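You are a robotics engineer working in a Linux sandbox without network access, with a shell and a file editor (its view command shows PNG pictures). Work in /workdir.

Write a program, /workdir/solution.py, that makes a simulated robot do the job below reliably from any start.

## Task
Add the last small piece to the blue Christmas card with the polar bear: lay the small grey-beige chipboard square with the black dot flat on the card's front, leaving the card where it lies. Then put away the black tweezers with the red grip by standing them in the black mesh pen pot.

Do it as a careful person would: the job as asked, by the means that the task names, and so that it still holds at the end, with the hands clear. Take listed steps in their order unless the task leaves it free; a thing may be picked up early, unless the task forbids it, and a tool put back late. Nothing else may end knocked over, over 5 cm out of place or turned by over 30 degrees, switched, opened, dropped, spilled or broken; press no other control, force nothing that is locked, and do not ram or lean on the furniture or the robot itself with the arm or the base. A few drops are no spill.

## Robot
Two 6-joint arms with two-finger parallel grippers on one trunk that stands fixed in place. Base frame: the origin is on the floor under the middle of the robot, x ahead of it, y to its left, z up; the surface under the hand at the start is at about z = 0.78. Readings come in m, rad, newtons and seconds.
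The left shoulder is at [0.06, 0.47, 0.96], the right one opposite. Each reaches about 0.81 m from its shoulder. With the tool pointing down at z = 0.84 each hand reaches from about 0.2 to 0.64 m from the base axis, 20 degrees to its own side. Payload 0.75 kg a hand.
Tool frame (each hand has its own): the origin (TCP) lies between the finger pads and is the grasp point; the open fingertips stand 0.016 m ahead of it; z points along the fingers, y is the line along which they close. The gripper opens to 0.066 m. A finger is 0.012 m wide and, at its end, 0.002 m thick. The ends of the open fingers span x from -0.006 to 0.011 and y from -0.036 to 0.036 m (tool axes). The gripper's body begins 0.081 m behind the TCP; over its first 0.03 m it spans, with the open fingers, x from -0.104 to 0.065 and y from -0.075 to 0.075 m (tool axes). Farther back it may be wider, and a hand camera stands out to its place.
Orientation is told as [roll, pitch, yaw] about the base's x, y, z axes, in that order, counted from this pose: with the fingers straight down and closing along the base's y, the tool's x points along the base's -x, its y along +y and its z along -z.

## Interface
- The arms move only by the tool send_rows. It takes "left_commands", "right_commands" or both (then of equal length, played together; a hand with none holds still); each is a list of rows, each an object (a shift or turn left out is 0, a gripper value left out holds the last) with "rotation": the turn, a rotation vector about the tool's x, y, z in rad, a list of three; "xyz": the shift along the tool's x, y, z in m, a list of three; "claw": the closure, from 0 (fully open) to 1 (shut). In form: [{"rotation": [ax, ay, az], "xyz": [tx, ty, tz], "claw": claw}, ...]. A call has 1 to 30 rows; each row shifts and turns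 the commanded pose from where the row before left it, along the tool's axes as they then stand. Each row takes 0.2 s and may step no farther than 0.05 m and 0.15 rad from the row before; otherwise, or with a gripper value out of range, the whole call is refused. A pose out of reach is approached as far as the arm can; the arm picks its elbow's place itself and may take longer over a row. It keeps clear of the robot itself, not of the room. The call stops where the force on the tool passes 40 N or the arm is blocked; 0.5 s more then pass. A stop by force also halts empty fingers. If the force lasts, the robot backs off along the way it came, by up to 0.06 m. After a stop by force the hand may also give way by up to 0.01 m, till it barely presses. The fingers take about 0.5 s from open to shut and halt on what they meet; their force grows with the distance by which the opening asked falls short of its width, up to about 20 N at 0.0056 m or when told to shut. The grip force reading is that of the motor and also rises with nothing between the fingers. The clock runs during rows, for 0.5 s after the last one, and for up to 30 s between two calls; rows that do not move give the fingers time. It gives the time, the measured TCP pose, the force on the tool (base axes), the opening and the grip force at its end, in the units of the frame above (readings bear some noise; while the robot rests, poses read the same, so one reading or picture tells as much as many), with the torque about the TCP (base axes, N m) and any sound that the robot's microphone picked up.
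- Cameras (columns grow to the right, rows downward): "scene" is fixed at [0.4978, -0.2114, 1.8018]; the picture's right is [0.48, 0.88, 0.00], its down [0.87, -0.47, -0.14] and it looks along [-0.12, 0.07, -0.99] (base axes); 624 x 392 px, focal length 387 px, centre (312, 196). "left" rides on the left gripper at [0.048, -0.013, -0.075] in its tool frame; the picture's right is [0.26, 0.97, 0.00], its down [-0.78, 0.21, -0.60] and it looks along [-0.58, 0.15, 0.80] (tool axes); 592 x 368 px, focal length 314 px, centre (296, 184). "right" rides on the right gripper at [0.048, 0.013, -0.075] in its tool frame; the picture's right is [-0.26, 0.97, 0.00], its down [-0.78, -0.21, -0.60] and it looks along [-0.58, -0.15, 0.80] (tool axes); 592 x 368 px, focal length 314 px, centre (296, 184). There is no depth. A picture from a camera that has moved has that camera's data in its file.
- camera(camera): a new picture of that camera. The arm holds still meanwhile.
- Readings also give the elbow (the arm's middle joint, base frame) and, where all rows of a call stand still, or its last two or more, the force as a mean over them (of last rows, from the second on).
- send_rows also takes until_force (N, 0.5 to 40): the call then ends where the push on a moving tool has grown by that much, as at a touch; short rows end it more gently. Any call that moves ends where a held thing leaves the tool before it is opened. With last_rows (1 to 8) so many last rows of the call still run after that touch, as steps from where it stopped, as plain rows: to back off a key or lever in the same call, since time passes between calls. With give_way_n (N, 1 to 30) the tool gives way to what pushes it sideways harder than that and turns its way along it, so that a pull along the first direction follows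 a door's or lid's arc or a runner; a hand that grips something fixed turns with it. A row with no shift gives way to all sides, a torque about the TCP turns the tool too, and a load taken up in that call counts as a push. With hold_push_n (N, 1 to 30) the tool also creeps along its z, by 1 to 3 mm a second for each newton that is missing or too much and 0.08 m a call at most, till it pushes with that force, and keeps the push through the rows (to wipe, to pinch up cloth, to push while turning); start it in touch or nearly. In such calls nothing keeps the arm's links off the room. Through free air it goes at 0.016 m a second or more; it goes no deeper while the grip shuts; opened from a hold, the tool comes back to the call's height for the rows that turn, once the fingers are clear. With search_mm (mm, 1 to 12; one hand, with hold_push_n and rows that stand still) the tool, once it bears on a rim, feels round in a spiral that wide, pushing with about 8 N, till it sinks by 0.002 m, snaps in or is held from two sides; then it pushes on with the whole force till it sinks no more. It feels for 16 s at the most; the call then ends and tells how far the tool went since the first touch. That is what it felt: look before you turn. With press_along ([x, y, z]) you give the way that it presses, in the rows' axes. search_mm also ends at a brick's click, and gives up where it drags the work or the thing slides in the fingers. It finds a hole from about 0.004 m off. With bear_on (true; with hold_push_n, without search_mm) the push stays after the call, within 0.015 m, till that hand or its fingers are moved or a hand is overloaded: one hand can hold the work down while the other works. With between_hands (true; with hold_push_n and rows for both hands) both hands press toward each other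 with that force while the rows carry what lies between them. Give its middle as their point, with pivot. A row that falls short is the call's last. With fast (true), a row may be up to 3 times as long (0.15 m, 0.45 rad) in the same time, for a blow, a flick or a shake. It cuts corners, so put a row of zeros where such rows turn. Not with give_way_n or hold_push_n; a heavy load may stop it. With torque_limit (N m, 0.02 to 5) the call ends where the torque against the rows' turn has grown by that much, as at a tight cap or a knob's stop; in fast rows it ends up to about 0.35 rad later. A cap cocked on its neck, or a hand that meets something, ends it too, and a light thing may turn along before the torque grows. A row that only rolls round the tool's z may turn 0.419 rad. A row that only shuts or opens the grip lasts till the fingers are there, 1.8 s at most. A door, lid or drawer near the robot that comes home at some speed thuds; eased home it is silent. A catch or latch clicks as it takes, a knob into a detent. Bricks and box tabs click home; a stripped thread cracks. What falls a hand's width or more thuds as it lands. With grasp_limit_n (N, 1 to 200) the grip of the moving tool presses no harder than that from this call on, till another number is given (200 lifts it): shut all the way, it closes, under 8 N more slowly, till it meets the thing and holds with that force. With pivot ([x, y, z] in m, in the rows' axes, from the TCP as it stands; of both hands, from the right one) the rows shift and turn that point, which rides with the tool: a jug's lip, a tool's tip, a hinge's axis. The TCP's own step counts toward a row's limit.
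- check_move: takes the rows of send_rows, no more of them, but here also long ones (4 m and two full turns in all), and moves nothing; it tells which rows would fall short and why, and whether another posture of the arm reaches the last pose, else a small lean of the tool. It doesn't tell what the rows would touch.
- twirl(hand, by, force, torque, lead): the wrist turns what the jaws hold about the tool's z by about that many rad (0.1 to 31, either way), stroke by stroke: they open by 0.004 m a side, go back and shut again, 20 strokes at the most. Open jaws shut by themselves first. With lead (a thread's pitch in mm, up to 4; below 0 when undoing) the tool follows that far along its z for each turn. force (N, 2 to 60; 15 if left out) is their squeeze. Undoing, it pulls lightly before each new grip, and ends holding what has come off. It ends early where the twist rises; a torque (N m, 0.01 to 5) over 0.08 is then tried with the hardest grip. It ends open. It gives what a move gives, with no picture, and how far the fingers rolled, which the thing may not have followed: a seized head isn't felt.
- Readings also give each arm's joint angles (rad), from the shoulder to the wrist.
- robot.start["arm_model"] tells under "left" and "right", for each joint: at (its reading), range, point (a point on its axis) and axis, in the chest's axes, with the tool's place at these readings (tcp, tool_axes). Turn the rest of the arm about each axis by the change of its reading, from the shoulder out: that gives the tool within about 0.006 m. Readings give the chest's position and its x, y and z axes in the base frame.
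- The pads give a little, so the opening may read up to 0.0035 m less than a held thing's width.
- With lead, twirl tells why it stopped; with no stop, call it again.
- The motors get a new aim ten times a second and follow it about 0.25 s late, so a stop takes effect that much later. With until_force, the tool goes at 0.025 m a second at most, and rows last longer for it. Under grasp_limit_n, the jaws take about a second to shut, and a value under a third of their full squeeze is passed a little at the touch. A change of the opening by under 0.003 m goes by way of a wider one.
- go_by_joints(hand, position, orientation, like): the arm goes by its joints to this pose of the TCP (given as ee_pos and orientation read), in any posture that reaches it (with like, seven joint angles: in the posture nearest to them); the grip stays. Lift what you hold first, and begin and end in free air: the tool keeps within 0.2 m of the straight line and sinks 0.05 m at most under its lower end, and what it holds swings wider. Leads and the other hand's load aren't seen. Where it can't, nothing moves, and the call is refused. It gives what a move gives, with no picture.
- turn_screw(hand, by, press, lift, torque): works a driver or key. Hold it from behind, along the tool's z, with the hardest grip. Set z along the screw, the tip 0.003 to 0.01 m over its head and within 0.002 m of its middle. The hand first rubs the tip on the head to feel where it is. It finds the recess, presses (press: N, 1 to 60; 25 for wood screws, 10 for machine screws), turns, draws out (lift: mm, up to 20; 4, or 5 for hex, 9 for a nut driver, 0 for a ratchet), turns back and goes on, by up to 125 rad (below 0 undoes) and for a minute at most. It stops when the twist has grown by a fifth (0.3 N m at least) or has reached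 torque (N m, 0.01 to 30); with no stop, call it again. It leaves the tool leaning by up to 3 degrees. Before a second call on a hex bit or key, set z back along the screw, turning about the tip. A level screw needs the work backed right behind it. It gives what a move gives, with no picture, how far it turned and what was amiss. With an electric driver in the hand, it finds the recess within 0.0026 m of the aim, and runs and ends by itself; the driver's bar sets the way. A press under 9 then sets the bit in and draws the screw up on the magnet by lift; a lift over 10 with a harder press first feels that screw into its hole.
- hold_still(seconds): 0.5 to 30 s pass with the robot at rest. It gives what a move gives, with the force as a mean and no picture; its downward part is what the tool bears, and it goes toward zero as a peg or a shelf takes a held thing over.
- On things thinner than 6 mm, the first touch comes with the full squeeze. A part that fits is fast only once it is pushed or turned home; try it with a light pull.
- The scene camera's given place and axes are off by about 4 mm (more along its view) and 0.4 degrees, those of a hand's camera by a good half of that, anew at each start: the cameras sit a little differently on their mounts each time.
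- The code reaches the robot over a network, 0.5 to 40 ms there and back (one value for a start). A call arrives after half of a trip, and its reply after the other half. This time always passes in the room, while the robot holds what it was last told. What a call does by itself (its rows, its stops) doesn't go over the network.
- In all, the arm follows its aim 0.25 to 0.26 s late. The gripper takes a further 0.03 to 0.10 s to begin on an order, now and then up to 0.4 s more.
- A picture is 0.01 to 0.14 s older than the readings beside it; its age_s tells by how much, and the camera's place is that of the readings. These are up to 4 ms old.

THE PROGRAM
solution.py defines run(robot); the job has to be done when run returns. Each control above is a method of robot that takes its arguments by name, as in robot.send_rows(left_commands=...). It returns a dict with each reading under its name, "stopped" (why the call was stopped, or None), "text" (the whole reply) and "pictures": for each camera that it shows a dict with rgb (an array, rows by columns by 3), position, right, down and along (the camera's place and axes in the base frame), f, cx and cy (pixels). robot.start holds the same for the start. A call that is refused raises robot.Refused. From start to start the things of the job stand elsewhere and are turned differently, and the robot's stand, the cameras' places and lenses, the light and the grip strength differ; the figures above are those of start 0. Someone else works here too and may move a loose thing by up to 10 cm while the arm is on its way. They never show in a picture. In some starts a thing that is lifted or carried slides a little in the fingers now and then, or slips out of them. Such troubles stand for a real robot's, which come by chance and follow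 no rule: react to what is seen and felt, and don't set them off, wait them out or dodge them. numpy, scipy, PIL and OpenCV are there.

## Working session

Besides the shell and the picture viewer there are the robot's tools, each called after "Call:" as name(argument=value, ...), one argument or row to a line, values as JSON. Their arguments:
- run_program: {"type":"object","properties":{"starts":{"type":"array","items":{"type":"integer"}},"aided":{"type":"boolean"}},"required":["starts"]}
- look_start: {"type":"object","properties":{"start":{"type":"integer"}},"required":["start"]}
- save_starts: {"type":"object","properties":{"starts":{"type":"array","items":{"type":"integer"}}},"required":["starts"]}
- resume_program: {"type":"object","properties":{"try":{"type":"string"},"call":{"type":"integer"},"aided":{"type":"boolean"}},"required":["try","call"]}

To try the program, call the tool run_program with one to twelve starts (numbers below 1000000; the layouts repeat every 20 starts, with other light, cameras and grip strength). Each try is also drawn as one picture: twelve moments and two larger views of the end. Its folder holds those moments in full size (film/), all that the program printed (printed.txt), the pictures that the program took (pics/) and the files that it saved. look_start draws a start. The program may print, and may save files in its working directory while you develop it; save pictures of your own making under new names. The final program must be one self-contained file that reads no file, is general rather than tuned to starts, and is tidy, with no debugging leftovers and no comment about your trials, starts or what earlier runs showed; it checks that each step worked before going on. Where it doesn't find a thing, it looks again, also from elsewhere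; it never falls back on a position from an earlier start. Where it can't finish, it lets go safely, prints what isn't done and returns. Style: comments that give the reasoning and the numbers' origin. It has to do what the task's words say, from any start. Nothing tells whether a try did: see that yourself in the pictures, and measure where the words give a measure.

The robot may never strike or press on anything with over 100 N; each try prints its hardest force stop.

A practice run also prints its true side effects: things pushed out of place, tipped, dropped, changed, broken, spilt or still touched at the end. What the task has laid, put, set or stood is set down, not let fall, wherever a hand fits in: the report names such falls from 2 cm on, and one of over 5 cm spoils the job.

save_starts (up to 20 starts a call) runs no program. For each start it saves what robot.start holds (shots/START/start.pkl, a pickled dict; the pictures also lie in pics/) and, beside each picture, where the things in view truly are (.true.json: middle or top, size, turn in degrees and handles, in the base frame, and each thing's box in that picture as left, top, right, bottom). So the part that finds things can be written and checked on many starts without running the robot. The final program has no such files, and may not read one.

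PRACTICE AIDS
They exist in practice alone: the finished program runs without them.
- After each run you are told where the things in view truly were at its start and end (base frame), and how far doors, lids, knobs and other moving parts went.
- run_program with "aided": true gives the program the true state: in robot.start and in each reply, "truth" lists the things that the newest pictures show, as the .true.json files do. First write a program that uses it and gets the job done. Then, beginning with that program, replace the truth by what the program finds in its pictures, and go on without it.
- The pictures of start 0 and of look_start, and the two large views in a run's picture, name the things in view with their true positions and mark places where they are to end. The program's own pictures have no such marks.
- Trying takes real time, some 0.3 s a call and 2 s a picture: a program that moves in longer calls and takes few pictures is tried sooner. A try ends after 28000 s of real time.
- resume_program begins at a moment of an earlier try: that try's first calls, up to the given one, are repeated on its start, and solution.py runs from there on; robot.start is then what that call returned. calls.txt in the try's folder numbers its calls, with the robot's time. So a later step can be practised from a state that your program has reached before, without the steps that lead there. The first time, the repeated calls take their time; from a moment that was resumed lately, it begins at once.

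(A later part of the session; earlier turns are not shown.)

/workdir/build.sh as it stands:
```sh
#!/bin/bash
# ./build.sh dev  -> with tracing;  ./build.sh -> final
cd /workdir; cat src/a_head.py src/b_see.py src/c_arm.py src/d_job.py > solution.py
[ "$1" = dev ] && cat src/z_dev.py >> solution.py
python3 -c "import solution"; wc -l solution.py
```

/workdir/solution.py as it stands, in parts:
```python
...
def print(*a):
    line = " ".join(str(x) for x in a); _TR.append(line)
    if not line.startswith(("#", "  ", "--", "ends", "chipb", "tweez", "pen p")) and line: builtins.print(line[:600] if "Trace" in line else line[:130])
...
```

```bash
cd /workdir; rm -rf src_bak13; cp -r src src_bak13; ./build.sh; awk 'length>110{print FILENAME": "FNR": "length}' solution.py; grep -n -i -E "trial|start [0-9]|earlier run|debug|truth|open\(|pickle|TODO" solution.py; python3 - <<'EOF'
import ast,re,collections
src=open('/workdir/solution.py').read()
t=ast.parse(src)
names=collections.Counter(re.findall(r'[A-Za-z_]\w*',re.sub(r'#.*','',src)))
for n in ast.walk(t):
    if isinstance(n,(ast.FunctionDef,ast.ClassDef)) and names[n.name]<2: print('unused def',n.name)
    if isinstance(n,ast.FunctionDef):
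        st={x.id for x in ast.walk(n) if isinstance(x,ast.Name) and isinstance(x.ctx,ast.Store)}|{a.arg for a in n.args.args}
        ld={x.id for x in ast.walk(n) if isinstance(x,ast.Name) and isinstance(x.ctx,ast.Load)}
        if st-ld-{'_','self'}: print(n.name,st-ld-{'_','self'})
for n in t.body:
    if isinstance(n,ast.Assign):
        for x in ast.walk(n.targets[0]):
            if isinstance(x,ast.Name) and names[x.id]<2: print('unused',x.id)
    if isinstance(n,(ast.Import,ast.ImportFrom)):
        for a in n.names:
            if names[a.asname or a.name]<2: print('unused import',a.name)
EOF
grep -n "print(" solution.py
```

```text
1512 solution.py
unused def run
1491:                print("Setback:", why)
1507:        print("Not done: the square is not on the card, and the tweezers are not put away.")
1510:        print("Not done: the tweezers are not seen in the pot.")
1512:        print("Not done: the square has left its place on the card.")
```

Call:
run_program(
  starts=[1000,1001,1002,1003,1004,1005,1006,1007,1008,1009],
)

```text
start 1000: the program ran to its end; ended at 197 s after 115 calls; force stops 0; side effects: none; picture: runs/082_start1000/film.png
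truly, at the start (base frame, m): chipboard square middle [0.379, -0.01, 0.781], turned 29.0 degrees; tweezers middle [0.688, -0.189, 0.791], turned -99.0 degrees; pen pot middle [0.4, -0.276, 0.829], turned -44.0 degrees; card front middle [0.374, -0.136, 0.782], turned to -0.0 degrees (shut 0.0, open 172.0); ribbon bow middle [0.371, -0.167, 0.786], turned to -0.0 degrees (shut -4.0, open 60.0); ribbon bow middle [0.379, -0.196, 0.783], turned to -4.5 degrees (shut -9.0, open 60.0); pointed paper snowflake middle [0.608, -0.33, 0.786], turned -82.0 degrees; wax pick middle [0.587, 0.013, 0.79], turned 99.0 degrees; gift tag middle [0.639, -0.505, 0.78], turned -94.0 degrees
truly, at the end (base frame, m): chipboard square middle [0.361, -0.12, 0.785], turned -3.0 degrees; tweezers middle [0.378, -0.27, 0.84], turned 143.0 degrees; pen pot middle [0.4, -0.276, 0.829], turned -44.0 degrees; tweezer grip middle [0.374, -0.273, 0.847], turned to -0.0 degrees (shut 0.0, open 4.0); card offcut middle [0.525, 0.594, 0.784], turned -95.0 degrees; card offcut middle [0.525, 0.618, 0.784], turned -91.0 degrees; scrap tray middle [0.525, 0.63, 0.792], turned -90.0 degrees
truly, parts that move: card front turns from 0 (shut) to 172 (open) degrees: -0 at the start, -0 to -0 on the way, -0 at the end; ribbon bow turns from -4 (shut) to 60 (open) degrees: -0 at the start, -0.1 to -0 on the way, -0.1 at the end; ribbon bow turns from -9 (shut) to 60 (open) degrees: -4.5 at the start, -4.5 to -4.1 on the way, -4.1 at the end; tweezer grip turns from 0 (shut) to 4 (open) degrees: -0 at the start, -0 to 0.2 on the way, -0 at the end; sequin box lid turns from 0 (shut) to 150 (open) degrees: -0 at the start, -0 to -0 on the way, -0 at the end; ribbon bow turns from -4 (shut) to 60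 (open) degrees: -0.1 at the start, -0.1 to -0 on the way, -0 at the end; ribbon bow turns from -9 (shut) to 60 (open) degrees: -4 at the start, -4.5 to -4 on the way, -4.5 at the end; ribbon bow turns from -4 (shut) to 60 (open) degrees: 0 at the start, 0 to 0 on the way, 0 at the end
Setback: stopped in row 5 (right hand): the held thing left the tool; the commanded pose is now the measured one

start 1001: the program ran to its end; ended at 117 s after 68 calls; force stops 0; side effects: none; picture: runs/082_start1001/film.png
truly, at the start (base frame, m): chipboard square middle [0.404, 0.144, 0.781], turned -39.0 degrees; tweezers middle [0.688, -0.189, 0.791], turned -99.0 degrees; pen pot middle [0.355, -0.306, 0.829], turned 70.0 degrees; card front middle [0.394, 0.001, 0.782], turned to -0.0 degrees (shut 0.0, open 172.0); ribbon bow middle [0.41, -0.025, 0.786], turned to -0.0 degrees (shut -4.0, open 60.0); ribbon bow middle [0.436, -0.042, 0.783], turned to -4.5 degrees (shut -9.0, open 60.0); wax pick middle [0.587, 0.013, 0.79], turned 99.0 degrees; feathery paper snowflake middle [0.637, -0.182, 0.786], turned -72.0 degrees; pick cap middle [0.641, -0.23, 0.791], turned 69.0 degrees; pointed paper snowflake middle [0.608, -0.33, 0.786], turned -82.0 degrees
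truly, at the end (base frame, m): chipboard square middle [0.373, 0.006, 0.785], turned -54.0 degrees; christmas card middle [0.395, 0.002, 0.78], turned 125.0 degrees; tweezers middle [0.33, -0.309, 0.841], turned -164.0 degrees; pen pot middle [0.355, -0.307, 0.829], turned 70.0 degrees; tweezer grip middle [0.332, -0.314, 0.848], turned to -0.0 degrees (shut 0.0, open 4.0); card offcut middle [0.525, 0.594, 0.784], turned -95.0 degrees; card offcut middle [0.525, 0.618, 0.784], turned -91.0 degrees; scrap tray middle [0.525, 0.63, 0.792], turned -90.0 degrees; card offcut middle [0.525, 0.642, 0.784], turned -87.0 degrees; card offcut middle [0.525, 0.666, 0.784], turned -83.0 degrees
truly, parts that move: card front turns from 0 (shut) to 172 (open) degrees: -0 at the start, -0 to -0 on the way, -0 at the end; ribbon bow turns from -4 (shut) to 60 (open) degrees: -0 at the start, -0 to -0 on the way, 0 at the end; ribbon bow turns from -9 (shut) to 60 (open) degrees: -4.5 at the start, -4.5 to -4.5 on the way, -4.5 at the end; tweezer grip turns from 0 (shut) to 4 (open) degrees: -0 at the start, -0 to 0.1 on the way, -0 at the end; sequin box lid turns from 0 (shut) to 150 (open) degrees: -0 at the start, -0 to -0 on the way, -0 at the end; ribbon bow turns from -9 (shut) to 60 (open) degrees: -4 at the start, -4 to -4 on the way, -4 at the end; ribbon bow turns from -4 (shut) to 60 (open) degrees: 0.1 at the start, 0.1 to 0.1 on the way, 0.1 at the end; ribbon bow turns from -9 (shut) to 60 (open) degrees: -4.3 at the start, -4.5 to -4.3 on the way, -4.5 at the end

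start 1002: the program ran to its end; ended at 219 s after 133 calls; force stops 0; side effects: none; picture: runs/082_start1002/film.png
truly, at the start (base frame, m): chipboard square middle [0.391, 0.155, 0.781], turned 160.0 degrees; tweezers middle [0.688, -0.189, 0.791], turned -99.0 degrees; pen pot middle [0.365, -0.376, 0.829], turned -160.0 degrees; ribbon bow middle [0.341, -0.025, 0.783], turned to -4.5 degrees (shut -9.0, open 60.0); ribbon bow middle [0.366, -0.008, 0.786], turned to -0.0 degrees (shut -4.0, open 60.0); card front middle [0.396, -0.002, 0.782], turned to -0.0 degrees (shut 0.0, open 172.0); pointed paper snowflake middle [0.608, -0.33, 0.786], turned -82.0 degrees; pick cap middle [0.641, -0.229, 0.791], turned 69.0 degrees; wax pick middle [0.587, 0.013, 0.79], turned 99.0 degrees; feathery paper snowflake middle [0.637, -0.182, 0.786], turned -72.0 degrees; pointed paper snowflake middle [0.661, -0.228, 0.786], turned -70.0 degrees; tweezer grip middle [0.686, -0.196, 0.796], turned to -0.0 degrees (shut 0.0, open 4.0)
truly, at the end (base frame, m): chipboard square middle [0.405, 0.014, 0.785], turned 100.0 degrees; tweezers middle [0.345, -0.381, 0.838], turned -142.0 degrees; pen pot middle [0.365, -0.376, 0.829], turned -159.0 degrees; tweezer grip middle [0.348, -0.382, 0.847], turned to -0.0 degrees (shut 0.0, open 4.0)
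truly, parts that move: ribbon bow turns from -9 (shut) to 60 (open) degrees: -4.5 at the start, -4.5 to -4.2 on the way, -4.5 at the end; ribbon bow turns from -4 (shut) to 60 (open) degrees: -0 at the start, -3.5 to -0 on the way, -3.3 at the end; card front turns from 0 (shut) to 172 (open) degrees: -0 at the start, -0 to -0 on the way, -0 at the end; tweezer grip turns from 0 (shut) to 4 (open) degrees: -0 at the start, -0 to -0 on the way, -0 at the end; sequin box lid turns from 0 (shut) to 150 (open) degrees: -0 at the start, -0 to -0 on the way, -0 at the end; ribbon bow turns from -4 (shut) to 60 (open) degrees: -3.4 at the start, -3.4 to -3.4 on the way, -3.4 at the end; ribbon bow turns from -9 (shut) to 60 (open) degrees: -4.5 at the start, -4.5 to -4.5 on the way, -4.5 at the end
Setback: stopped in row 10 (left hand): the held thing left the tool; the commanded pose is now the measured one
Setback: stopped in row 5 (left hand): the held thing left the tool; the commanded pose is now the measured one

start 1003: the program ran to its end; ended at 120 s after 67 calls; force stops 0; side effects: none; picture: runs/082_start1003/film.png
truly, at the start (base frame, m): chipboard square middle [0.383, 0.049, 0.781], turned -1.0 degrees; tweezers middle [0.688, -0.189, 0.791], turned -99.0 degrees; pen pot middle [0.321, -0.287, 0.829], turned -111.0 degrees; card front middle [0.388, -0.069, 0.782], turned to -0.0 degrees (shut 0.0, open 172.0); ribbon bow middle [0.419, -0.066, 0.786], turned to -0.0 degrees (shut -4.0, open 60.0); ribbon bow middle [0.446, -0.051, 0.783], turned to -4.5 degrees (shut -9.0, open 60.0); wax pick middle [0.587, 0.013, 0.79], turned 99.0 degrees
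truly, at the end (base frame, m): chipboard square middle [0.378, -0.08, 0.785], turned 10.0 degrees; tweezers middle [0.298, -0.295, 0.841], turned -160.0 degrees; pen pot middle [0.321, -0.287, 0.829], turned -111.0 degrees; tweezer grip middle [0.301, -0.294, 0.849], turned to -0.0 degrees (shut 0.0, open 4.0); card offcut middle [0.525, 0.618, 0.784], turned -91.0 degrees; scrap tray middle [0.525, 0.63, 0.792], turned -90.0 degrees; card offcut middle [0.525, 0.642, 0.784], turned -87.0 degrees; card offcut middle [0.525, 0.666, 0.784], turned -83.0 degrees
truly, parts that move: card front turns from 0 (shut) to 172 (open) degrees: -0 at the start, -0 to -0 on the way, -0 at the end; ribbon bow turns from -4 (shut) to 60 (open) degrees: -0 at the start, -0 to 0.1 on the way, 0.1 at the end; ribbon bow turns from -9 (shut) to 60 (open) degrees: -4.5 at the start, -4.5 to -4.2 on the way, -4.5 at the end; ribbon bow turns from -4 (shut) to 60 (open) degrees: -0 at the start, -0 to -0 on the way, -0 at the end; tweezer grip turns from 0 (shut) to 4 (open) degrees: -0 at the start, -0 to 0.3 on the way, -0 at the end; sequin box lid turns from 0 (shut) to 150 (open) degrees: -0 at the start, -0 to -0 on the way, -0 at the end; ribbon bow turns from -9 (shut) to 60 (open) degrees: -4.5 at the start, -4.5 to -4.5 on the way, -4.5 at the end

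start 1004: the program ran to its end; ended at 118 s after 67 calls; force stops 0; side effects: none; picture: runs/082_start1004/film.png
truly, at the start (base frame, m): chipboard square middle [0.397, 0.176, 0.781], turned -56.0 degrees; tweezers middle [0.688, -0.189, 0.791], turned -99.0 degrees; pen pot middle [0.422, -0.325, 0.829], turned -126.0 degrees; card front middle [0.393, 0.021, 0.782], turned to -0.0 degrees (shut 0.0, open 172.0); ribbon bow middle [0.406, -0.007, 0.786], turned to -0.0 degrees (shut -4.0, open 60.0); ribbon bow middle [0.428, -0.028, 0.783], turned to -4.5 degrees (shut -9.0, open 60.0); wax pick middle [0.587, 0.013, 0.79], turned 99.0 degrees
truly, at the end (base frame, m): chipboard square middle [0.374, 0.027, 0.785], turned -66.0 degrees; christmas card middle [0.394, 0.022, 0.78], turned 117.0 degrees; tweezers middle [0.404, -0.317, 0.837], turned -173.0 degrees; pen pot middle [0.422, -0.325, 0.829], turned -126.0 degrees; tweezer grip middle [0.405, -0.319, 0.846], turned to -0.0 degrees (shut 0.0, open 4.0); card offcut middle [0.525, 0.618, 0.784], turned -91.0 degrees; scrap tray middle [0.525, 0.63, 0.792], turned -90.0 degrees; card offcut middle [0.525, 0.642, 0.784], turned -87.0 degrees; card offcut middle [0.525, 0.666, 0.784], turned -83.0 degrees
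truly, parts that move: card front turns from 0 (shut) to 172 (open) degrees: -0 at the start, -0 to -0 on the way, -0 at the end; ribbon bow turns from -4 (shut) to 60 (open) degrees: -0 at the start, -0 to -0 on the way, -0 at the end; ribbon bow turns from -9 (shut) to 60 (open) degrees: -4.5 at the start, -4.5 to -4 on the way, -4.5 at the end; tweezer grip turns from 0 (shut) to 4 (open) degrees: -0 at the start, -0 to 0.1 on the way, -0 at the end; ribbon bow turns from -4 (shut) to 60 (open) degrees: 0 at the start, 0 to 0.1 on the way, 0.1 at the end; sequin box lid turns from 0 (shut) to 150 (open) degrees: -0 at the start, -0 to -0 on the way, -0 at the end

start 1005: the program ran to its end; ended at 133 s after 70 calls; force stops 0; side effects: none; picture: runs/082_start1005/film.png
truly, at the start (base frame, m): chipboard square middle [0.388, 0.221, 0.781], turned 165.0 degrees; tweezers middle [0.688, -0.189, 0.791], turned -99.0 degrees; pen pot middle [0.441, -0.239, 0.829], turned -70.0 degrees; ribbon bow middle [0.347, -0.086, 0.783], turned to -4.5 degrees (shut -9.0, open 60.0); ribbon bow middle [0.372, -0.069, 0.786], turned to -0.0 degrees (shut -4.0, open 60.0); card front middle [0.402, -0.063, 0.782], turned to -0.0 degrees (shut 0.0, open 172.0); wax pick middle [0.587, 0.013, 0.79], turned 99.0 degrees; feathery paper snowflake middle [0.637, -0.182, 0.786], turned -72.0 degrees; pick cap middle [0.641, -0.229, 0.791], turned 69.0 degrees; pointed paper snowflake middle [0.608, -0.33, 0.786], turned -82.0 degrees; pointed paper snowflake middle [0.661, -0.228, 0.786], turned -70.0 degrees
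truly, at the end (base frame, m): chipboard square middle [0.408, -0.031, 0.785], turned -163.0 degrees; tweezers middle [0.417, -0.221, 0.841], turned 152.0 degrees; pen pot middle [0.439, -0.237, 0.829], turned -67.0 degrees; filming light switch middle [0.45, 0.531, 1.257], slid to -0.0 (shut 0.0, open 0.01); tweezer grip middle [0.42, -0.223, 0.85], turned to -0.0 degrees (shut 0.0, open 4.0)
truly, parts that move: ribbon bow turns from -9 (shut) to 60 (open) degrees: -4.5 at the start, -4.5 to -4.2 on the way, -4.5 at the end; ribbon bow turns from -4 (shut) to 60 (open) degrees: -0 at the start, -0 to 0.1 on the way, 0.1 at the end; card front turns from 0 (shut) to 172 (open) degrees: -0 at the start, -0 to -0 on the way, -0 at the end; filming light switch slides from 0 (shut) to 10 (open) mm: -0 at the start, -0 to -0 on the way, -0 at the end; tweezer grip turns from 0 (shut) to 4 (open) degrees: -0 at the start, -0 to -0 on the way, -0 at the end; sequin box lid turns from 0 (shut) to 150 (open) degrees: -0 at the start, -0 to -0 on the way, -0 at the end

start 1006: the program ran to its end; ended at 168 s after 94 calls; force stops 0; side effects: none; picture: runs/082_start1006/film.png
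truly, at the start (base frame, m): chipboard square middle [0.379, 0.224, 0.781], turned -124.0 degrees; tweezers middle [0.688, -0.189, 0.791], turned -99.0 degrees; pen pot middle [0.442, -0.39, 0.829], turned -121.0 degrees; card front middle [0.384, 0.001, 0.782], turned to -0.0 degrees (shut 0.0, open 172.0); ribbon bow middle [0.412, 0.015, 0.786], turned to -0.0 degrees (shut -4.0, open 60.0); ribbon bow middle [0.431, 0.039, 0.783], turned to -4.5 degrees (shut -9.0, open 60.0); wax pick middle [0.587, 0.013, 0.79], turned 99.0 degrees
truly, at the end (base frame, m): chipboard square middle [0.378, -0.016, 0.785], turned -149.0 degrees; tweezers middle [0.444, -0.388, 0.83], turned 27.0 degrees; pen pot middle [0.441, -0.388, 0.829], turned -120.0 degrees; tweezer grip middle [0.444, -0.382, 0.837], turned to -0.0 degrees (shut 0.0, open 4.0); card offcut middle [0.525, 0.594, 0.784], turned -95.0 degrees; card offcut middle [0.525, 0.618, 0.784], turned -91.0 degrees; scrap tray middle [0.525, 0.63, 0.792], turned -90.0 degrees
truly, parts that move: card front turns from 0 (shut) to 172 (open) degrees: -0 at the start, -0 to -0 on the way, -0 at the end; ribbon bow turns from -4 (shut) to 60 (open) degrees: -0 at the start, -0 to 0.1 on the way, 0.1 at the end; ribbon bow turns from -9 (shut) to 60 (open) degrees: -4.5 at the start, -4.5 to -4.3 on the way, -4.3 at the end; tweezer grip turns from 0 (shut) to 4 (open) degrees: -0 at the start, -0 to 0.4 on the way, -0 at the end; sequin box lid turns from 0 (shut) to 150 (open) degrees: -0 at the start, -0 to -0 on the way, -0 at the end; ribbon bow turns from -9 (shut) to 60 (open) degrees: -3.5 at the start, -4.5 to -3.5 on the way, -4.5 at the end; ribbon bow turns from -4 (shut) to 60 (open) degrees: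 0.1 at the start, 0.1 to 0.1 on the way, 0.1 at the end
Setback: stopped in row 16 (right hand): the held thing left the tool; the commanded pose is now the measured one

start 1007: the program ran to its end; ended at 140 s after 76 calls; force stops 0; side effects: none; picture: runs/082_start1007/film.png
truly, at the start (base frame, m): chipboard square middle [0.41, 0.149, 0.781], turned -99.0 degrees; tweezers middle [0.688, -0.139, 0.791], turned -99.0 degrees; pen pot middle [0.324, -0.271, 0.829], turned -122.0 degrees; ribbon bow middle [0.355, -0.04, 0.783], turned to -4.5 degrees (shut -9.0, open 60.0); ribbon bow middle [0.385, -0.04, 0.786], turned to -0.0 degrees (shut -4.0, open 60.0); card front middle [0.413, -0.053, 0.782], turned to -0.0 degrees (shut 0.0, open 172.0); wax pick middle [0.587, 0.063, 0.79], turned 99.0 degrees; pointed paper snowflake middle [0.608, -0.28, 0.786], turned -82.0 degrees; pick cap middle [0.641, -0.18, 0.791], turned 69.0 degrees
truly, at the end (base frame, m): chipboard square middle [0.436, -0.044, 0.785], turned -127.0 degrees; tweezers middle [0.305, -0.278, 0.838], turned -148.0 degrees; pen pot middle [0.324, -0.272, 0.829], turned -122.0 degrees; tweezer grip middle [0.307, -0.28, 0.847], turned to -0.0 degrees (shut 0.0, open 4.0)
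truly, parts that move: ribbon bow turns from -9 (shut) to 60 (open) degrees: -4.5 at the start, -4.5 to -4.4 on the way, -4.5 at the end; ribbon bow turns from -4 (shut) to 60 (open) degrees: -0 at the start, -0 to 0.1 on the way, 0.1 at the end; card front turns from 0 (shut) to 172 (open) degrees: -0 at the start, -0 to -0 on the way, -0 at the end; tweezer grip turns from 0 (shut) to 4 (open) degrees: -0 at the start, -0 to -0 on the way, -0 at the end; sequin box lid turns from 0 (shut) to 150 (open) degrees: -0 at the start, -0 to -0 on the way, -0 at the end

start 1008: the program ran to its end; ended at 147 s after 71 calls; force stops 0; side effects: none; picture: runs/082_start1008/film.png
truly, at the start (base frame, m): chipboard square middle [0.402, 0.107, 0.781], turned 41.0 degrees; tweezers middle [0.688, -0.189, 0.791], turned -99.0 degrees; pen pot middle [0.449, -0.304, 0.829], turned -33.0 degrees; ribbon bow middle [0.432, -0.081, 0.783], turned to -4.5 degrees (shut -9.0, open 60.0); card front middle [0.401, -0.133, 0.782], turned to -0.0 degrees (shut 0.0, open 172.0); ribbon bow middle [0.422, -0.11, 0.786], turned to -0.0 degrees (shut -4.0, open 60.0); wax pick middle [0.587, 0.013, 0.79], turned 99.0 degrees
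truly, at the end (base frame, m): chipboard square middle [0.405, -0.148, 0.785], turned -39.0 degrees; pen pot middle [0.446, -0.308, 0.829], turned -34.0 degrees; tweezer grip middle [0.431, -0.298, 0.847], turned to -0.0 degrees (shut 0.0, open 4.0); scrap tray middle [0.525, 0.63, 0.792], turned -90.0 degrees; card offcut middle [0.525, 0.642, 0.784], turned -87.0 degrees
truly, parts that move: ribbon bow turns from -9 (shut) to 60 (open) degrees: -4.5 at the start, -4.5 to -4.5 on the way, -4.5 at the end; card front turns from 0 (shut) to 172 (open) degrees: -0 at the start, -0 to -0 on the way, -0 at the end; ribbon bow turns from -4 (shut) to 60 (open) degrees: -0 at the start, -4 to -0 on the way, -4 at the end; tweezer grip turns from 0 (shut) to 4 (open) degrees: -0 at the start, -0 to -0 on the way, -0 at the end; sequin box lid turns from 0 (shut) to 150 (open) degrees: -0 at the start, -0 to -0 on the way, -0 at the end; ribbon bow turns from -9 (shut) to 60 (open) degrees: -3.8 at the start, -4.5 to -3.8 on the way, -4.5 at the end; ribbon bow turns from -4 (shut) to 60 (open) degrees: -4 at the start, -4 to -3.3 on the way, -4 at the end; ribbon bow turns from -4 (shut) to 60 (open) degrees: -4 at the start, -4 to -4 on the way, -4 at the end

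start 1009: the program ran to its end; ended at 391 s after 238 calls; force stops 0; side effects: none; picture: runs/082_start1009/film.png
truly, at the start (base frame, m): chipboard square middle [0.369, 0.217, 0.781], turned 180.0 degrees; tweezers middle [0.688, -0.189, 0.791], turned -99.0 degrees; pen pot middle [0.339, -0.24, 0.829], turned 168.0 degrees; ribbon bow middle [0.38, -0.062, 0.783], turned to -4.5 degrees (shut -9.0, open 60.0); ribbon bow middle [0.376, -0.032, 0.786], turned to -0.0 degrees (shut -4.0, open 60.0); card front middle [0.385, -0.002, 0.782], turned to -0.0 degrees (shut 0.0, open 172.0); wax pick middle [0.587, 0.013, 0.79], turned 99.0 degrees; feathery paper snowflake middle [0.637, -0.182, 0.786], turned -72.0 degrees; pick cap middle [0.641, -0.229, 0.791], turned 69.0 degrees; pointed paper snowflake middle [0.608, -0.33, 0.786], turned -82.0 degrees; pointed paper snowflake middle [0.661, -0.228, 0.786], turned -70.0 degrees
truly, at the end (base frame, m): chipboard square middle [0.37, 0.016, 0.785], turned 163.0 degrees; tweezers middle [0.336, -0.238, 0.83], turned 136.0 degrees; pen pot middle [0.338, -0.24, 0.829], turned 168.0 degrees; tweezer grip middle [0.331, -0.24, 0.837], turned to -0.0 degrees (shut 0.0, open 4.0); card offcut middle [0.525, 0.594, 0.784], turned -95.0 degrees; card offcut middle [0.525, 0.618, 0.784], turned -91.0 degrees; scrap tray middle [0.525, 0.63, 0.792], turned -90.0 degrees; card offcut middle [0.525, 0.642, 0.784], turned -87.0 degrees; card offcut middle [0.525, 0.666, 0.784], turned -83.0 degrees
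truly, parts that move: ribbon bow turns from -9 (shut) to 60 (open) degrees: -4.5 at the start, -4.5 to -4.1 on the way, -4.2 at the end; ribbon bow turns from -4 (shut) to 60 (open) degrees: -0 at the start, -0 to 0.1 on the way, 0.1 at the end; card front turns from 0 (shut) to 172 (open) degrees: -0 at the start, -0 to -0 on the way, -0 at the end; tweezer grip turns from 0 (shut) to 4 (open) degrees: -0 at the start, -0 to 3.6 on the way, -0 at the end; sequin box lid turns from 0 (shut) to 150 (open) degrees: -0 at the start, -0 to -0 on the way, -0 at the end; ribbon bow turns from -9 (shut) to 60 (open) degrees: -4.5 at the start, -4.5 to -4.5 on the way, -4.5 at the end; ribbon bow turns from -9 (shut) to 60 (open) degrees: -4.5 at the start, -4.5 to -4.5 on the way, -4.5 at the end
Setback: stopped in row 6 (left hand): the held thing left the tool; the commanded pose is now the measured one
Setback: stopped in row 12 (right hand): the held thing left the tool; the commanded pose is now the measured one
Setback: stopped in row 9 (right hand): the held thing left the tool; the commanded pose is now the measured one
Setback: stopped in row 9 (right hand): the held thing left the tool; the commanded pose is now the measured one
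Setback: stopped in row 12 (right hand): the held thing left the tool; the commanded pose is now the measured one
```

```bash
cd /workdir; cat > dev/ends.py <<'EOF'
import sys,glob,cv2,numpy as np
T=[]
for d in sorted(glob.glob(f'runs/{sys.argv[1]}_*')):
    im=cv2.imread(sorted(glob.glob(d+'/pics/*_scene.png'))[-1])[140:392,130:420]
    im=cv2.resize(im,None,fx=1.3,fy=1.3,interpolation=cv2.INTER_CUBIC);cv2.putText(im,d[-4:],(4,18),0,0.6,(0,255,255),2);T.append(im)
cv2.imwrite('/tmp/a.png',np.vstack([np.hstack(T[:5]),np.hstack(T[5:10])]))
EOF
python3 dev/ends.py 082
```

```text
(no output)
```

View /tmp/a.png

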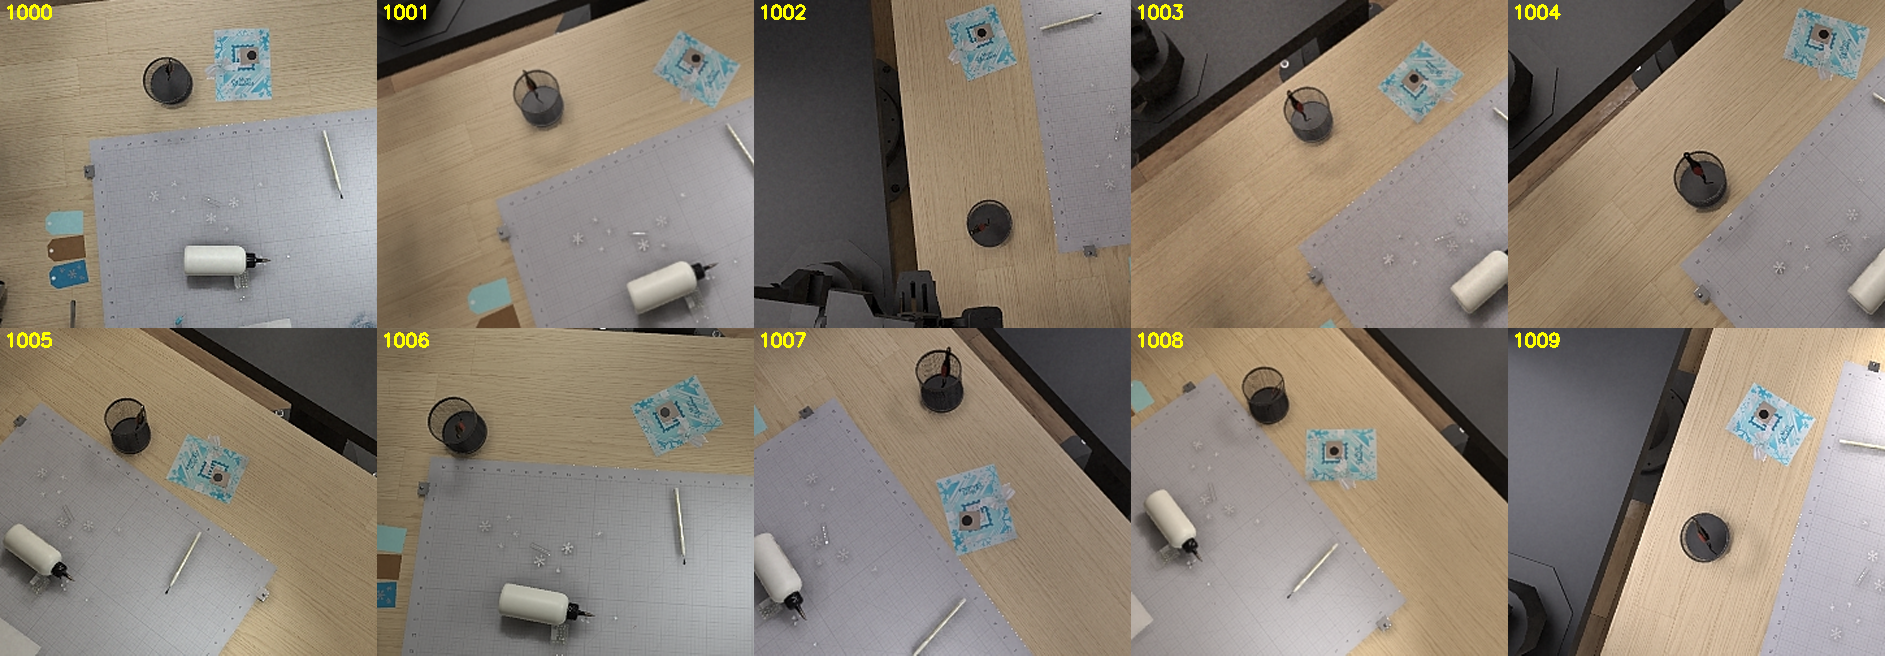

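Call:
run_program(
  starts=[1010,1011,1012,1013,1014,1015,1016,1017,1018,1019],
)

```text
start 1010: the program ran to its end; ended at 220 s after 134 calls; force stops 0; side effects: none; picture: runs/083_start1010/film.png
truly, at the start (base frame, m): chipboard square middle [0.378, 0.258, 0.781], turned 107.0 degrees; tweezers middle [0.688, -0.139, 0.791], turned -99.0 degrees; pen pot middle [0.428, -0.351, 0.829], turned -8.0 degrees; ribbon bow middle [0.331, 0.124, 0.783], turned to -4.5 degrees (shut -9.0, open 60.0); ribbon bow middle [0.357, 0.107, 0.786], turned to -0.0 degrees (shut -4.0, open 60.0); card front middle [0.373, 0.081, 0.782], turned to -0.0 degrees (shut 0.0, open 172.0); pointed paper snowflake middle [0.608, -0.28, 0.786], turned -82.0 degrees; wax pick middle [0.587, 0.063, 0.79], turned 99.0 degrees; pick cap middle [0.641, -0.18, 0.791], turned 69.0 degrees; feathery paper snowflake middle [0.637, -0.132, 0.786], turned -72.0 degrees; pointed paper snowflake middle [0.661, -0.178, 0.786], turned -70.0 degrees
truly, at the end (base frame, m): chipboard square middle [0.395, 0.077, 0.785], turned 128.0 degrees; tweezers middle [0.423, -0.342, 0.831], turned -174.0 degrees; pen pot middle [0.427, -0.351, 0.829], turned -9.0 degrees; tweezer grip middle [0.422, -0.347, 0.838], turned to -0.0 degrees (shut 0.0, open 4.0); card offcut middle [0.525, 0.644, 0.784], turned -95.0 degrees; card offcut middle [0.525, 0.668, 0.784], turned -91.0 degrees; scrap tray middle [0.525, 0.68, 0.792], turned -90.0 degrees
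truly, parts that move: ribbon bow turns from -9 (shut) to 60 (open) degrees: -4.5 at the start, -4.5 to -4.2 on the way, -4.2 at the end; ribbon bow turns from -4 (shut) to 60 (open) degrees: -0 at the start, -0 to -0 on the way, -0 at the end; card front turns from 0 (shut) to 172 (open) degrees: -0 at the start, -0 to -0 on the way, -0 at the end; tweezer grip turns from 0 (shut) to 4 (open) degrees: -0 at the start, -0 to -0 on the way, -0 at the end; sequin box lid turns from 0 (shut) to 150 (open) degrees: -0 at the start, -0 to -0 on the way, -0 at the end; ribbon bow turns from -4 (shut) to 60 (open) degrees: 0 at the start, 0 to 0 on the way, 0 at the end; ribbon bow turns from -4 (shut) to 60 (open) degrees: 0.1 at the start, 0.1 to 0.1 on the way, 0.1 at the end; ribbon bow turns from -9 (shut) to 60 (open) degrees: -4.2 at the start, -4.3 to -4.2 on the way, -4.3 at the end
Setback: stopped in row 18 (left hand): the held thing left the tool; the commanded pose is now the measured one
Setback: stopped in row 12 (right hand): the held thing left the tool; the commanded pose is now the measured one

start 1011: the program ran to its end; ended at 123 s after 70 calls; force stops 0; side effects: none; picture: runs/083_start1011/film.png
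truly, at the start (base frame, m): chipboard square middle [0.371, 0.196, 0.781], turned 51.0 degrees; tweezers middle [0.688, -0.189, 0.791], turned -99.0 degrees; pen pot middle [0.385, -0.243, 0.829], turned -127.0 degrees; card front middle [0.377, 0.033, 0.782], turned to -0.0 degrees (shut 0.0, open 172.0); ribbon bow middle [0.382, 0.003, 0.786], turned to -0.0 degrees (shut -4.0, open 60.0); ribbon bow middle [0.399, -0.023, 0.783], turned to -4.5 degrees (shut -9.0, open 60.0); wax pick middle [0.587, 0.013, 0.79], turned 99.0 degrees
truly, at the end (base frame, m): chipboard square middle [0.361, 0.043, 0.785], turned 16.0 degrees; tweezers middle [0.381, -0.236, 0.83], turned -177.0 degrees; pen pot middle [0.385, -0.243, 0.829], turned -127.0 degrees; tweezer grip middle [0.379, -0.241, 0.838], turned to -0.0 degrees (shut 0.0, open 4.0); card offcut middle [0.525, 0.594, 0.784], turned -95.0 degrees; card offcut middle [0.525, 0.618, 0.784], turned -91.0 degrees; scrap tray middle [0.525, 0.63, 0.792], turned -90.0 degrees; card offcut middle [0.525, 0.642, 0.784], turned -87.0 degrees; card offcut middle [0.525, 0.666, 0.784], turned -83.0 degrees
truly, parts that move: card front turns from 0 (shut) to 172 (open) degrees: -0 at the start, -0 to -0 on the way, -0 at the end; ribbon bow turns from -4 (shut) to 60 (open) degrees: -0 at the start, -3.1 to -0 on the way, -3.1 at the end; ribbon bow turns from -9 (shut) to 60 (open) degrees: -4.5 at the start, -4.5 to -3.9 on the way, -4.5 at the end; tweezer grip turns from 0 (shut) to 4 (open) degrees: -0 at the start, -0 to -0 on the way, -0 at the end; sequin box lid turns from 0 (shut) to 150 (open) degrees: -0 at the start, -0 to -0 on the way, -0 at the end; ribbon bow turns from -9 (shut) to 60 (open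) degrees: -4.5 at the start, -4.5 to -4.5 on the way, -4.5 at the end

start 1012: the program ran to its end; ended at 113 s after 62 calls; force stops 0; side effects: none; picture: runs/083_start1012/film.png
truly, at the start (base frame, m): chipboard square middle [0.388, 0.224, 0.781], turned 176.0 degrees; tweezers middle [0.688, -0.189, 0.791], turned -99.0 degrees; pen pot middle [0.406, -0.375, 0.829], turned -6.0 degrees; ribbon bow middle [0.375, -0.032, 0.786], turned to -0.0 degrees (shut -4.0, open 60.0); card front middle [0.387, -0.004, 0.782], turned to -0.0 degrees (shut 0.0, open 172.0); ribbon bow middle [0.375, -0.063, 0.783], turned to -4.5 degrees (shut -9.0, open 60.0); wax pick middle [0.587, 0.013, 0.79], turned 99.0 degrees
truly, at the end (base frame, m): chipboard square middle [0.38, 0.013, 0.785], turned 159.0 degrees; tweezers middle [0.402, -0.397, 0.839], turned -85.0 degrees; pen pot middle [0.407, -0.375, 0.829], turned -7.0 degrees; tweezer grip middle [0.405, -0.395, 0.847], turned to -0.0 degrees (shut 0.0, open 4.0); scrap tray middle [0.525, 0.63, 0.792], turned -90.0 degrees
truly, parts that move: ribbon bow turns from -4 (shut) to 60 (open) degrees: -0 at the start, -0 to 5.3 on the way, 1 at the end; card front turns from 0 (shut) to 172 (open) degrees: -0 at the start, -0 to -0 on the way, -0 at the end; ribbon bow turns from -9 (shut) to 60 (open) degrees: -4.5 at the start, -4.5 to -4.2 on the way, -4.5 at the end; tweezer grip turns from 0 (shut) to 4 (open) degrees: -0 at the start, -0 to -0 on the way, -0 at the end; sequin box lid turns from 0 (shut) to 150 (open) degrees: -0 at the start, -0 to -0 on the way, -0 at the end

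start 1013: the program ran to its end; ended at 170 s after 98 calls; force stops 0; side effects: none; picture: runs/083_start1013/film.png
truly, at the start (base frame, m): chipboard square middle [0.378, 0.184, 0.781], turned -26.0 degrees; tweezers middle [0.688, -0.189, 0.791], turned -99.0 degrees; pen pot middle [0.393, -0.297, 0.829], turned 166.0 degrees; ribbon bow middle [0.321, 0.051, 0.783], turned to -4.5 degrees (shut -9.0, open 60.0); ribbon bow middle [0.351, 0.056, 0.786], turned to -0.0 degrees (shut -4.0, open 60.0); card front middle [0.381, 0.048, 0.782], turned to -0.0 degrees (shut 0.0, open 172.0); wax pick middle [0.587, 0.013, 0.79], turned 99.0 degrees
truly, at the end (base frame, m): chipboard square middle [0.397, 0.06, 0.785], turned -15.0 degrees; tweezers middle [0.369, -0.301, 0.84], turned -157.0 degrees; pen pot middle [0.393, -0.297, 0.829], turned 166.0 degrees; tweezer grip middle [0.372, -0.301, 0.848], turned to -0.0 degrees (shut 0.0, open 4.0)
truly, parts that move: ribbon bow turns from -9 (shut) to 60 (open) degrees: -4.5 at the start, -4.5 to -4.5 on the way, -4.5 at the end; ribbon bow turns from -4 (shut) to 60 (open) degrees: -0 at the start, -0 to 0.1 on the way, 0.1 at the end; card front turns from 0 (shut) to 172 (open) degrees: -0 at the start, -0 to -0 on the way, -0 at the end; tweezer grip turns from 0 (shut) to 4 (open) degrees: -0 at the start, -0 to 0.6 on the way, -0 at the end; sequin box lid turns from 0 (shut) to 150 (open) degrees: -0 at the start, -0 to -0 on the way, -0 at the end; ribbon bow turns from -9 (shut) to 60 (open) degrees: -4 at the start, -4.1 to -4 on the way, -4.1 at the end; ribbon bow turns from -4 (shut) to 60 (open) degrees: 0.1 at the start, 0.1 to 0.1 on the way, 0.1 at the end
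Setback: stopped in row 16 (right hand): the held thing left the tool; the commanded pose is now the measured one

start 1014: the program ran to its end; ended at 116 s after 65 calls; force stops 0; side effects: none; picture: runs/083_start1014/film.png
truly, at the start (base frame, m): chipboard square middle [0.381, 0.2, 0.781], turned 156.0 degrees; tweezers middle [0.688, -0.189, 0.791], turned -99.0 degrees; pen pot middle [0.363, -0.388, 0.829], turned -135.0 degrees; ribbon bow middle [0.356, 0.071, 0.783], turned to -4.5 degrees (shut -9.0, open 60.0); ribbon bow middle [0.369, 0.043, 0.786], turned to -0.0 degrees (shut -4.0, open 60.0); card front middle [0.371, 0.012, 0.782], turned to -0.0 degrees (shut 0.0, open 172.0); pointed paper snowflake middle [0.608, -0.33, 0.786], turned -82.0 degrees; pick cap middle [0.641, -0.23, 0.791], turned 69.0 degrees; feathery paper snowflake middle [0.637, -0.182, 0.786], turned -72.0 degrees; wax pick middle [0.587, 0.013, 0.79], turned 99.0 degrees; pointed paper snowflake middle [0.661, -0.228, 0.786], turned -70.0 degrees; tweezer grip middle [0.686, -0.196, 0.796], turned to -0.0 degrees (shut 0.0, open 4.0)
truly, at the end (base frame, m): chipboard square middle [0.385, 0.001, 0.785], turned 94.0 degrees; tweezers middle [0.339, -0.404, 0.841], turned -116.0 degrees; pen pot middle [0.362, -0.389, 0.829], turned -136.0 degrees; tweezer grip middle [0.344, -0.406, 0.849], turned to -0.0 degrees (shut 0.0, open 4.0); card offcut middle [0.525, 0.618, 0.784], turned -91.0 degrees; scrap tray middle [0.525, 0.63, 0.792], turned -90.0 degrees; card offcut middle [0.525, 0.642, 0.784], turned -87.0 degrees; card offcut middle [0.525, 0.666, 0.784], turned -83.0 degrees
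truly, parts that move: ribbon bow turns from -9 (shut) to 60 (open) degrees: -4.5 at the start, -4.5 to -4.3 on the way, -4.3 at the end; ribbon bow turns from -4 (shut) to 60 (open) degrees: -0 at the start, -3.2 to -0 on the way, -3.2 at the end; card front turns from 0 (shut) to 172 (open) degrees: -0 at the start, -0 to -0 on the way, -0 at the end; tweezer grip turns from 0 (shut) to 4 (open) degrees: -0 at the start, -0 to 0.6 on the way, -0 at the end; sequin box lid turns from 0 (shut) to 150 (open) degrees: -0 at the start, -0 to -0 on the way, -0 at the end; ribbon bow turns from -9 (shut) to 60 (open) degrees: -4 at the start, -4.5 to -4 on the way, -4.5 at the end; ribbon bow turns from -4 (shut) to 60 (open) degrees: -3.1 at the start, -3.1 to -3.1 on the way, -3.1 at the end; ribbon bow turns from -4 (shut) to 60 (open) degrees: -1.2 at the start, -3.1 to -1.2 on the way, -3.1 at the end

start 1015: the program ran to its end; ended at 170 s after 103 calls; force stops 0; side effects: none; picture: runs/083_start1015/film.png
truly, at the start (base frame, m): chipboard square middle [0.376, 0.131, 0.781], turned -87.0 degrees; tweezers middle [0.688, -0.189, 0.791], turned -99.0 degrees; pen pot middle [0.325, -0.316, 0.829], turned -51.0 degrees; ribbon bow middle [0.356, -0.03, 0.786], turned to -0.0 degrees (shut -4.0, open 60.0); ribbon bow middle [0.336, -0.053, 0.783], turned to -4.5 degrees (shut -9.0, open 60.0); card front middle [0.384, -0.017, 0.782], turned to -0.0 degrees (shut 0.0, open 172.0); wax pick middle [0.587, 0.013, 0.79], turned 99.0 degrees; pointed paper snowflake middle [0.608, -0.33, 0.786], turned -82.0 degrees; pick cap middle [0.641, -0.229, 0.791], turned 69.0 degrees; feathery paper snowflake middle [0.637, -0.182, 0.786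], turned -72.0 degrees; pointed paper snowflake middle [0.661, -0.228, 0.786], turned -70.0 degrees
truly, at the end (base frame, m): chipboard square middle [0.386, 0.007, 0.785], turned -60.0 degrees; tweezers middle [0.322, -0.318, 0.83], turned -154.0 degrees; pen pot middle [0.327, -0.323, 0.829], turned -53.0 degrees; tweezer grip middle [0.322, -0.323, 0.838], turned to -0.0 degrees (shut 0.0, open 4.0); card offcut middle [0.525, 0.594, 0.784], turned -95.0 degrees; card offcut middle [0.525, 0.618, 0.784], turned -91.0 degrees; scrap tray middle [0.525, 0.63, 0.792], turned -90.0 degrees; card offcut middle [0.525, 0.642, 0.784], turned -87.0 degrees; card offcut middle [0.525, 0.666, 0.784], turned -83.0 degrees
truly, parts that move: ribbon bow turns from -4 (shut) to 60 (open) degrees: -0 at the start, -0 to 0.1 on the way, 0.1 at the end; ribbon bow turns from -9 (shut) to 60 (open) degrees: -4.5 at the start, -4.5 to -3.8 on the way, -4.5 at the end; card front turns from 0 (shut) to 172 (open) degrees: -0 at the start, -0 to -0 on the way, -0 at the end; tweezer grip turns from 0 (shut) to 4 (open) degrees: -0 at the start, -0 to -0 on the way, -0 at the end; sequin box lid turns from 0 (shut) to 150 (open) degrees: -0 at the start, -0 to -0 on the way, -0 at the end
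Setback: stopped in row 9 (left hand): the held thing left the tool; the commanded pose is now the measured one

start 1016: the program ran to its end; ended at 164 s after 92 calls; force stops 0; side effects: none; picture: runs/083_start1016/film.png
truly, at the start (base frame, m): chipboard square middle [0.395, 0.216, 0.781], turned 119.0 degrees; tweezers middle [0.688, -0.139, 0.791], turned -99.0 degrees; pen pot middle [0.413, -0.351, 0.829], turned 176.0 degrees; card front middle [0.403, 0.032, 0.782], turned to -0.0 degrees (shut 0.0, open 172.0); ribbon bow middle [0.428, 0.013, 0.786], turned to -0.0 degrees (shut -4.0, open 60.0); ribbon bow middle [0.457, 0.005, 0.783], turned to -4.5 degrees (shut -9.0, open 60.0); wax pick middle [0.587, 0.063, 0.79], turned 99.0 degrees
truly, at the end (base frame, m): chipboard square middle [0.383, 0.029, 0.785], turned 142.0 degrees; christmas card middle [0.404, 0.034, 0.78], turned 144.0 degrees; tweezers middle [0.403, -0.353, 0.831], turned -80.0 degrees; pen pot middle [0.41, -0.349, 0.829], turned 178.0 degrees; tweezer grip middle [0.408, -0.355, 0.838], turned to -0.0 degrees (shut 0.0, open 4.0); card offcut middle [0.525, 0.644, 0.784], turned -95.0 degrees; card offcut middle [0.525, 0.668, 0.784], turned -91.0 degrees; scrap tray middle [0.525, 0.68, 0.792], turned -90.0 degrees
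truly, parts that move: card front turns from 0 (shut) to 172 (open) degrees: -0 at the start, -0 to -0 on the way, -0 at the end; ribbon bow turns from -4 (shut) to 60 (open) degrees: -0 at the start, -0 to 0.1 on the way, 0.1 at the end; ribbon bow turns from -9 (shut) to 60 (open) degrees: -4.5 at the start, -4.5 to -4.2 on the way, -4.5 at the end; tweezer grip turns from 0 (shut) to 4 (open) degrees: -0 at the start, -0 to 0.1 on the way, -0 at the end; sequin box lid turns from 0 (shut) to 150 (open) degrees: -0 at the start, -0 to -0 on the way, -0 at the end; ribbon bow turns from -4 (shut) to 60 (open) degrees: 0.1 at the start, 0.1 to 0.1 on the way, 0.1 at the end; ribbon bow turns from -9 (shut) to 60 (open) degrees: -4.5 at the start, -4.5 to -4.5 on the way, -4.5 at the end
Setback: stopped in row 5 (right hand): the held thing left the tool; the commanded pose is now the measured one

start 1017: the program ran to its end; ended at 164 s after 91 calls; force stops 0; side effects: none; picture: runs/083_start1017/film.png
truly, at the start (base frame, m): chipboard square middle [0.384, 0.159, 0.781], turned 25.0 degrees; tweezers middle [0.688, -0.189, 0.791], turned -99.0 degrees; pen pot middle [0.371, -0.299, 0.829], turned -89.0 degrees; card front middle [0.381, -0.073, 0.782], turned to -0.0 degrees (shut 0.0, open 172.0); ribbon bow middle [0.41, -0.061, 0.786], turned to -0.0 degrees (shut -4.0, open 60.0); ribbon bow middle [0.431, -0.039, 0.783], turned to -4.5 degrees (shut -9.0, open 60.0); pointed paper snowflake middle [0.608, -0.33, 0.786], turned -82.0 degrees; pick cap middle [0.641, -0.23, 0.791], turned 69.0 degrees; feathery paper snowflake middle [0.637, -0.182, 0.786], turned -72.0 degrees; wax pick middle [0.587, 0.013, 0.79],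 turned 99.0 degrees; pointed paper snowflake middle [0.661, -0.228, 0.786], turned -70.0 degrees; tweezer grip middle [0.686, -0.196, 0.796], turned to -0.0 degrees (shut 0.0, open 4.0)
truly, at the end (base frame, m): chipboard square middle [0.37, -0.086, 0.785], turned 22.0 degrees; tweezers middle [0.358, -0.297, 0.831], turned -121.0 degrees; pen pot middle [0.369, -0.299, 0.829], turned -89.0 degrees; tweezer grip middle [0.361, -0.3, 0.839], turned to -0.0 degrees (shut 0.0, open 4.0); card offcut middle [0.525, 0.594, 0.784], turned -95.0 degrees; card offcut middle [0.525, 0.618, 0.784], turned -91.0 degrees; scrap tray middle [0.525, 0.63, 0.792], turned -90.0 degrees; card offcut middle [0.525, 0.642, 0.784], turned -87.0 degrees; card offcut middle [0.525, 0.666, 0.784], turned -83.0 degrees
truly, parts that move: card front turns from 0 (shut) to 172 (open) degrees: -0 at the start, -0 to -0 on the way, -0 at the end; ribbon bow turns from -4 (shut) to 60 (open) degrees: -0 at the start, -0 to 0.1 on the way, 0.1 at the end; ribbon bow turns from -9 (shut) to 60 (open) degrees: -4.5 at the start, -4.5 to -4.4 on the way, -4.5 at the end; tweezer grip turns from 0 (shut) to 4 (open) degrees: -0 at the start, -0 to -0 on the way, -0 at the end; sequin box lid turns from 0 (shut) to 150 (open) degrees: -0 at the start, -0 to -0 on the way, -0 at the end
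Setback: stopped in row 6 (left hand): the held thing left the tool; the commanded pose is now the measured one

start 1018: the program ran to its end; ended at 124 s after 68 calls; force stops 0; side effects: none; picture: runs/083_start1018/film.png
truly, at the start (base frame, m): chipboard square middle [0.408, 0.212, 0.781], turned -2.0 degrees; tweezers middle [0.688, -0.189, 0.791], turned -99.0 degrees; pen pot middle [0.365, -0.4, 0.829], turned -131.0 degrees; ribbon bow middle [0.34, 0.003, 0.783], turned to -4.5 degrees (shut -9.0, open 60.0); ribbon bow middle [0.37, 0.005, 0.786], turned to -0.0 degrees (shut -4.0, open 60.0); card front middle [0.399, -0.006, 0.782], turned to -0.0 degrees (shut 0.0, open 172.0); wax pick middle [0.587, 0.013, 0.79], turned 99.0 degrees
truly, at the end (base frame, m): chipboard square middle [0.414, 0.002, 0.785], turned -18.0 degrees; tweezers middle [0.341, -0.407, 0.841], turned -145.0 degrees; pen pot middle [0.365, -0.4, 0.829], turned -131.0 degrees; tweezer grip middle [0.344, -0.411, 0.848], turned to -0.0 degrees (shut 0.0, open 4.0)
truly, parts that move: ribbon bow turns from -9 (shut) to 60 (open) degrees: -4.5 at the start, -4.5 to -3.8 on the way, -4.5 at the end; ribbon bow turns from -4 (shut) to 60 (open) degrees: -0 at the start, -3.6 to -0 on the way, -3.5 at the end; card front turns from 0 (shut) to 172 (open) degrees: -0 at the start, -0 to -0 on the way, -0 at the end; tweezer grip turns from 0 (shut) to 4 (open) degrees: -0 at the start, -0 to -0 on the way, -0 at the end; sequin box lid turns from 0 (shut) to 150 (open) degrees: -0 at the start, -0 to -0 on the way, -0 at the end; ribbon bow turns from -4 (shut) to 60 (open) degrees: -3.5 at the start, -3.5 to -3.5 on the way, -3.5 at the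 end

start 1019: the program ran to its end; ended at 138 s after 75 calls; force stops 0; side effects: none; picture: runs/083_start1019/film.png
truly, at the start (base frame, m): chipboard square middle [0.377, 0.17, 0.781], turned 31.0 degrees; tweezers middle [0.688, -0.189, 0.791], turned -99.0 degrees; pen pot middle [0.425, -0.243, 0.829], turned 155.0 degrees; card front middle [0.395, -0.04, 0.782], turned to -0.0 degrees (shut 0.0, open 172.0); ribbon bow middle [0.424, -0.053, 0.786], turned to -0.0 degrees (shut -4.0, open 60.0); ribbon bow middle [0.454, -0.054, 0.783], turned to -4.5 degrees (shut -9.0, open 60.0); wax pick middle [0.587, 0.013, 0.79], turned 99.0 degrees; pointed paper snowflake middle [0.608, -0.33, 0.786], turned -82.0 degrees; pick cap middle [0.641, -0.229, 0.791], turned 69.0 degrees; feathery paper snowflake middle [0.637, -0.182, 0.786], turned -72.0 degrees
truly, at the end (base frame, m): chipboard square middle [0.377, -0.051, 0.785], turned 52.0 degrees; christmas card middle [0.396, -0.038, 0.78], turned 157.0 degrees; tweezers middle [0.419, -0.234, 0.831], turned -161.0 degrees; pen pot middle [0.425, -0.243, 0.829], turned 154.0 degrees; tweezer grip middle [0.418, -0.239, 0.838], turned to -0.0 degrees (shut 0.0, open 4.0); card offcut middle [0.525, 0.594, 0.784], turned -95.0 degrees; card offcut middle [0.525, 0.618, 0.784], turned -91.0 degrees; scrap tray middle [0.525, 0.63, 0.792], turned -90.0 degrees; card offcut middle [0.525, 0.642, 0.784], turned -87.0 degrees; card offcut middle [0.525, 0.666, 0.784], turned -83.0 degrees
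truly, parts that move: card front turns from 0 (shut) to 172 (open) degrees: -0 at the start, -0 to -0 on the way, -0 at the end; ribbon bow turns from -4 (shut) to 60 (open) degrees: -0 at the start, -0 to 0.1 on the way, 0.1 at the end; ribbon bow turns from -9 (shut) to 60 (open) degrees: -4.5 at the start, -4.5 to -4.4 on the way, -4.5 at the end; tweezer grip turns from 0 (shut) to 4 (open) degrees: -0 at the start, -0 to -0 on the way, -0 at the end; sequin box lid turns from 0 (shut) to 150 (open) degrees: -0 at the start, -0 to -0 on the way, -0 at the end; ribbon bow turns from -9 (shut) to 60 (open) degrees: -4.5 at the start, -4.5 to -4.5 on the way, -4.5 at the end
```

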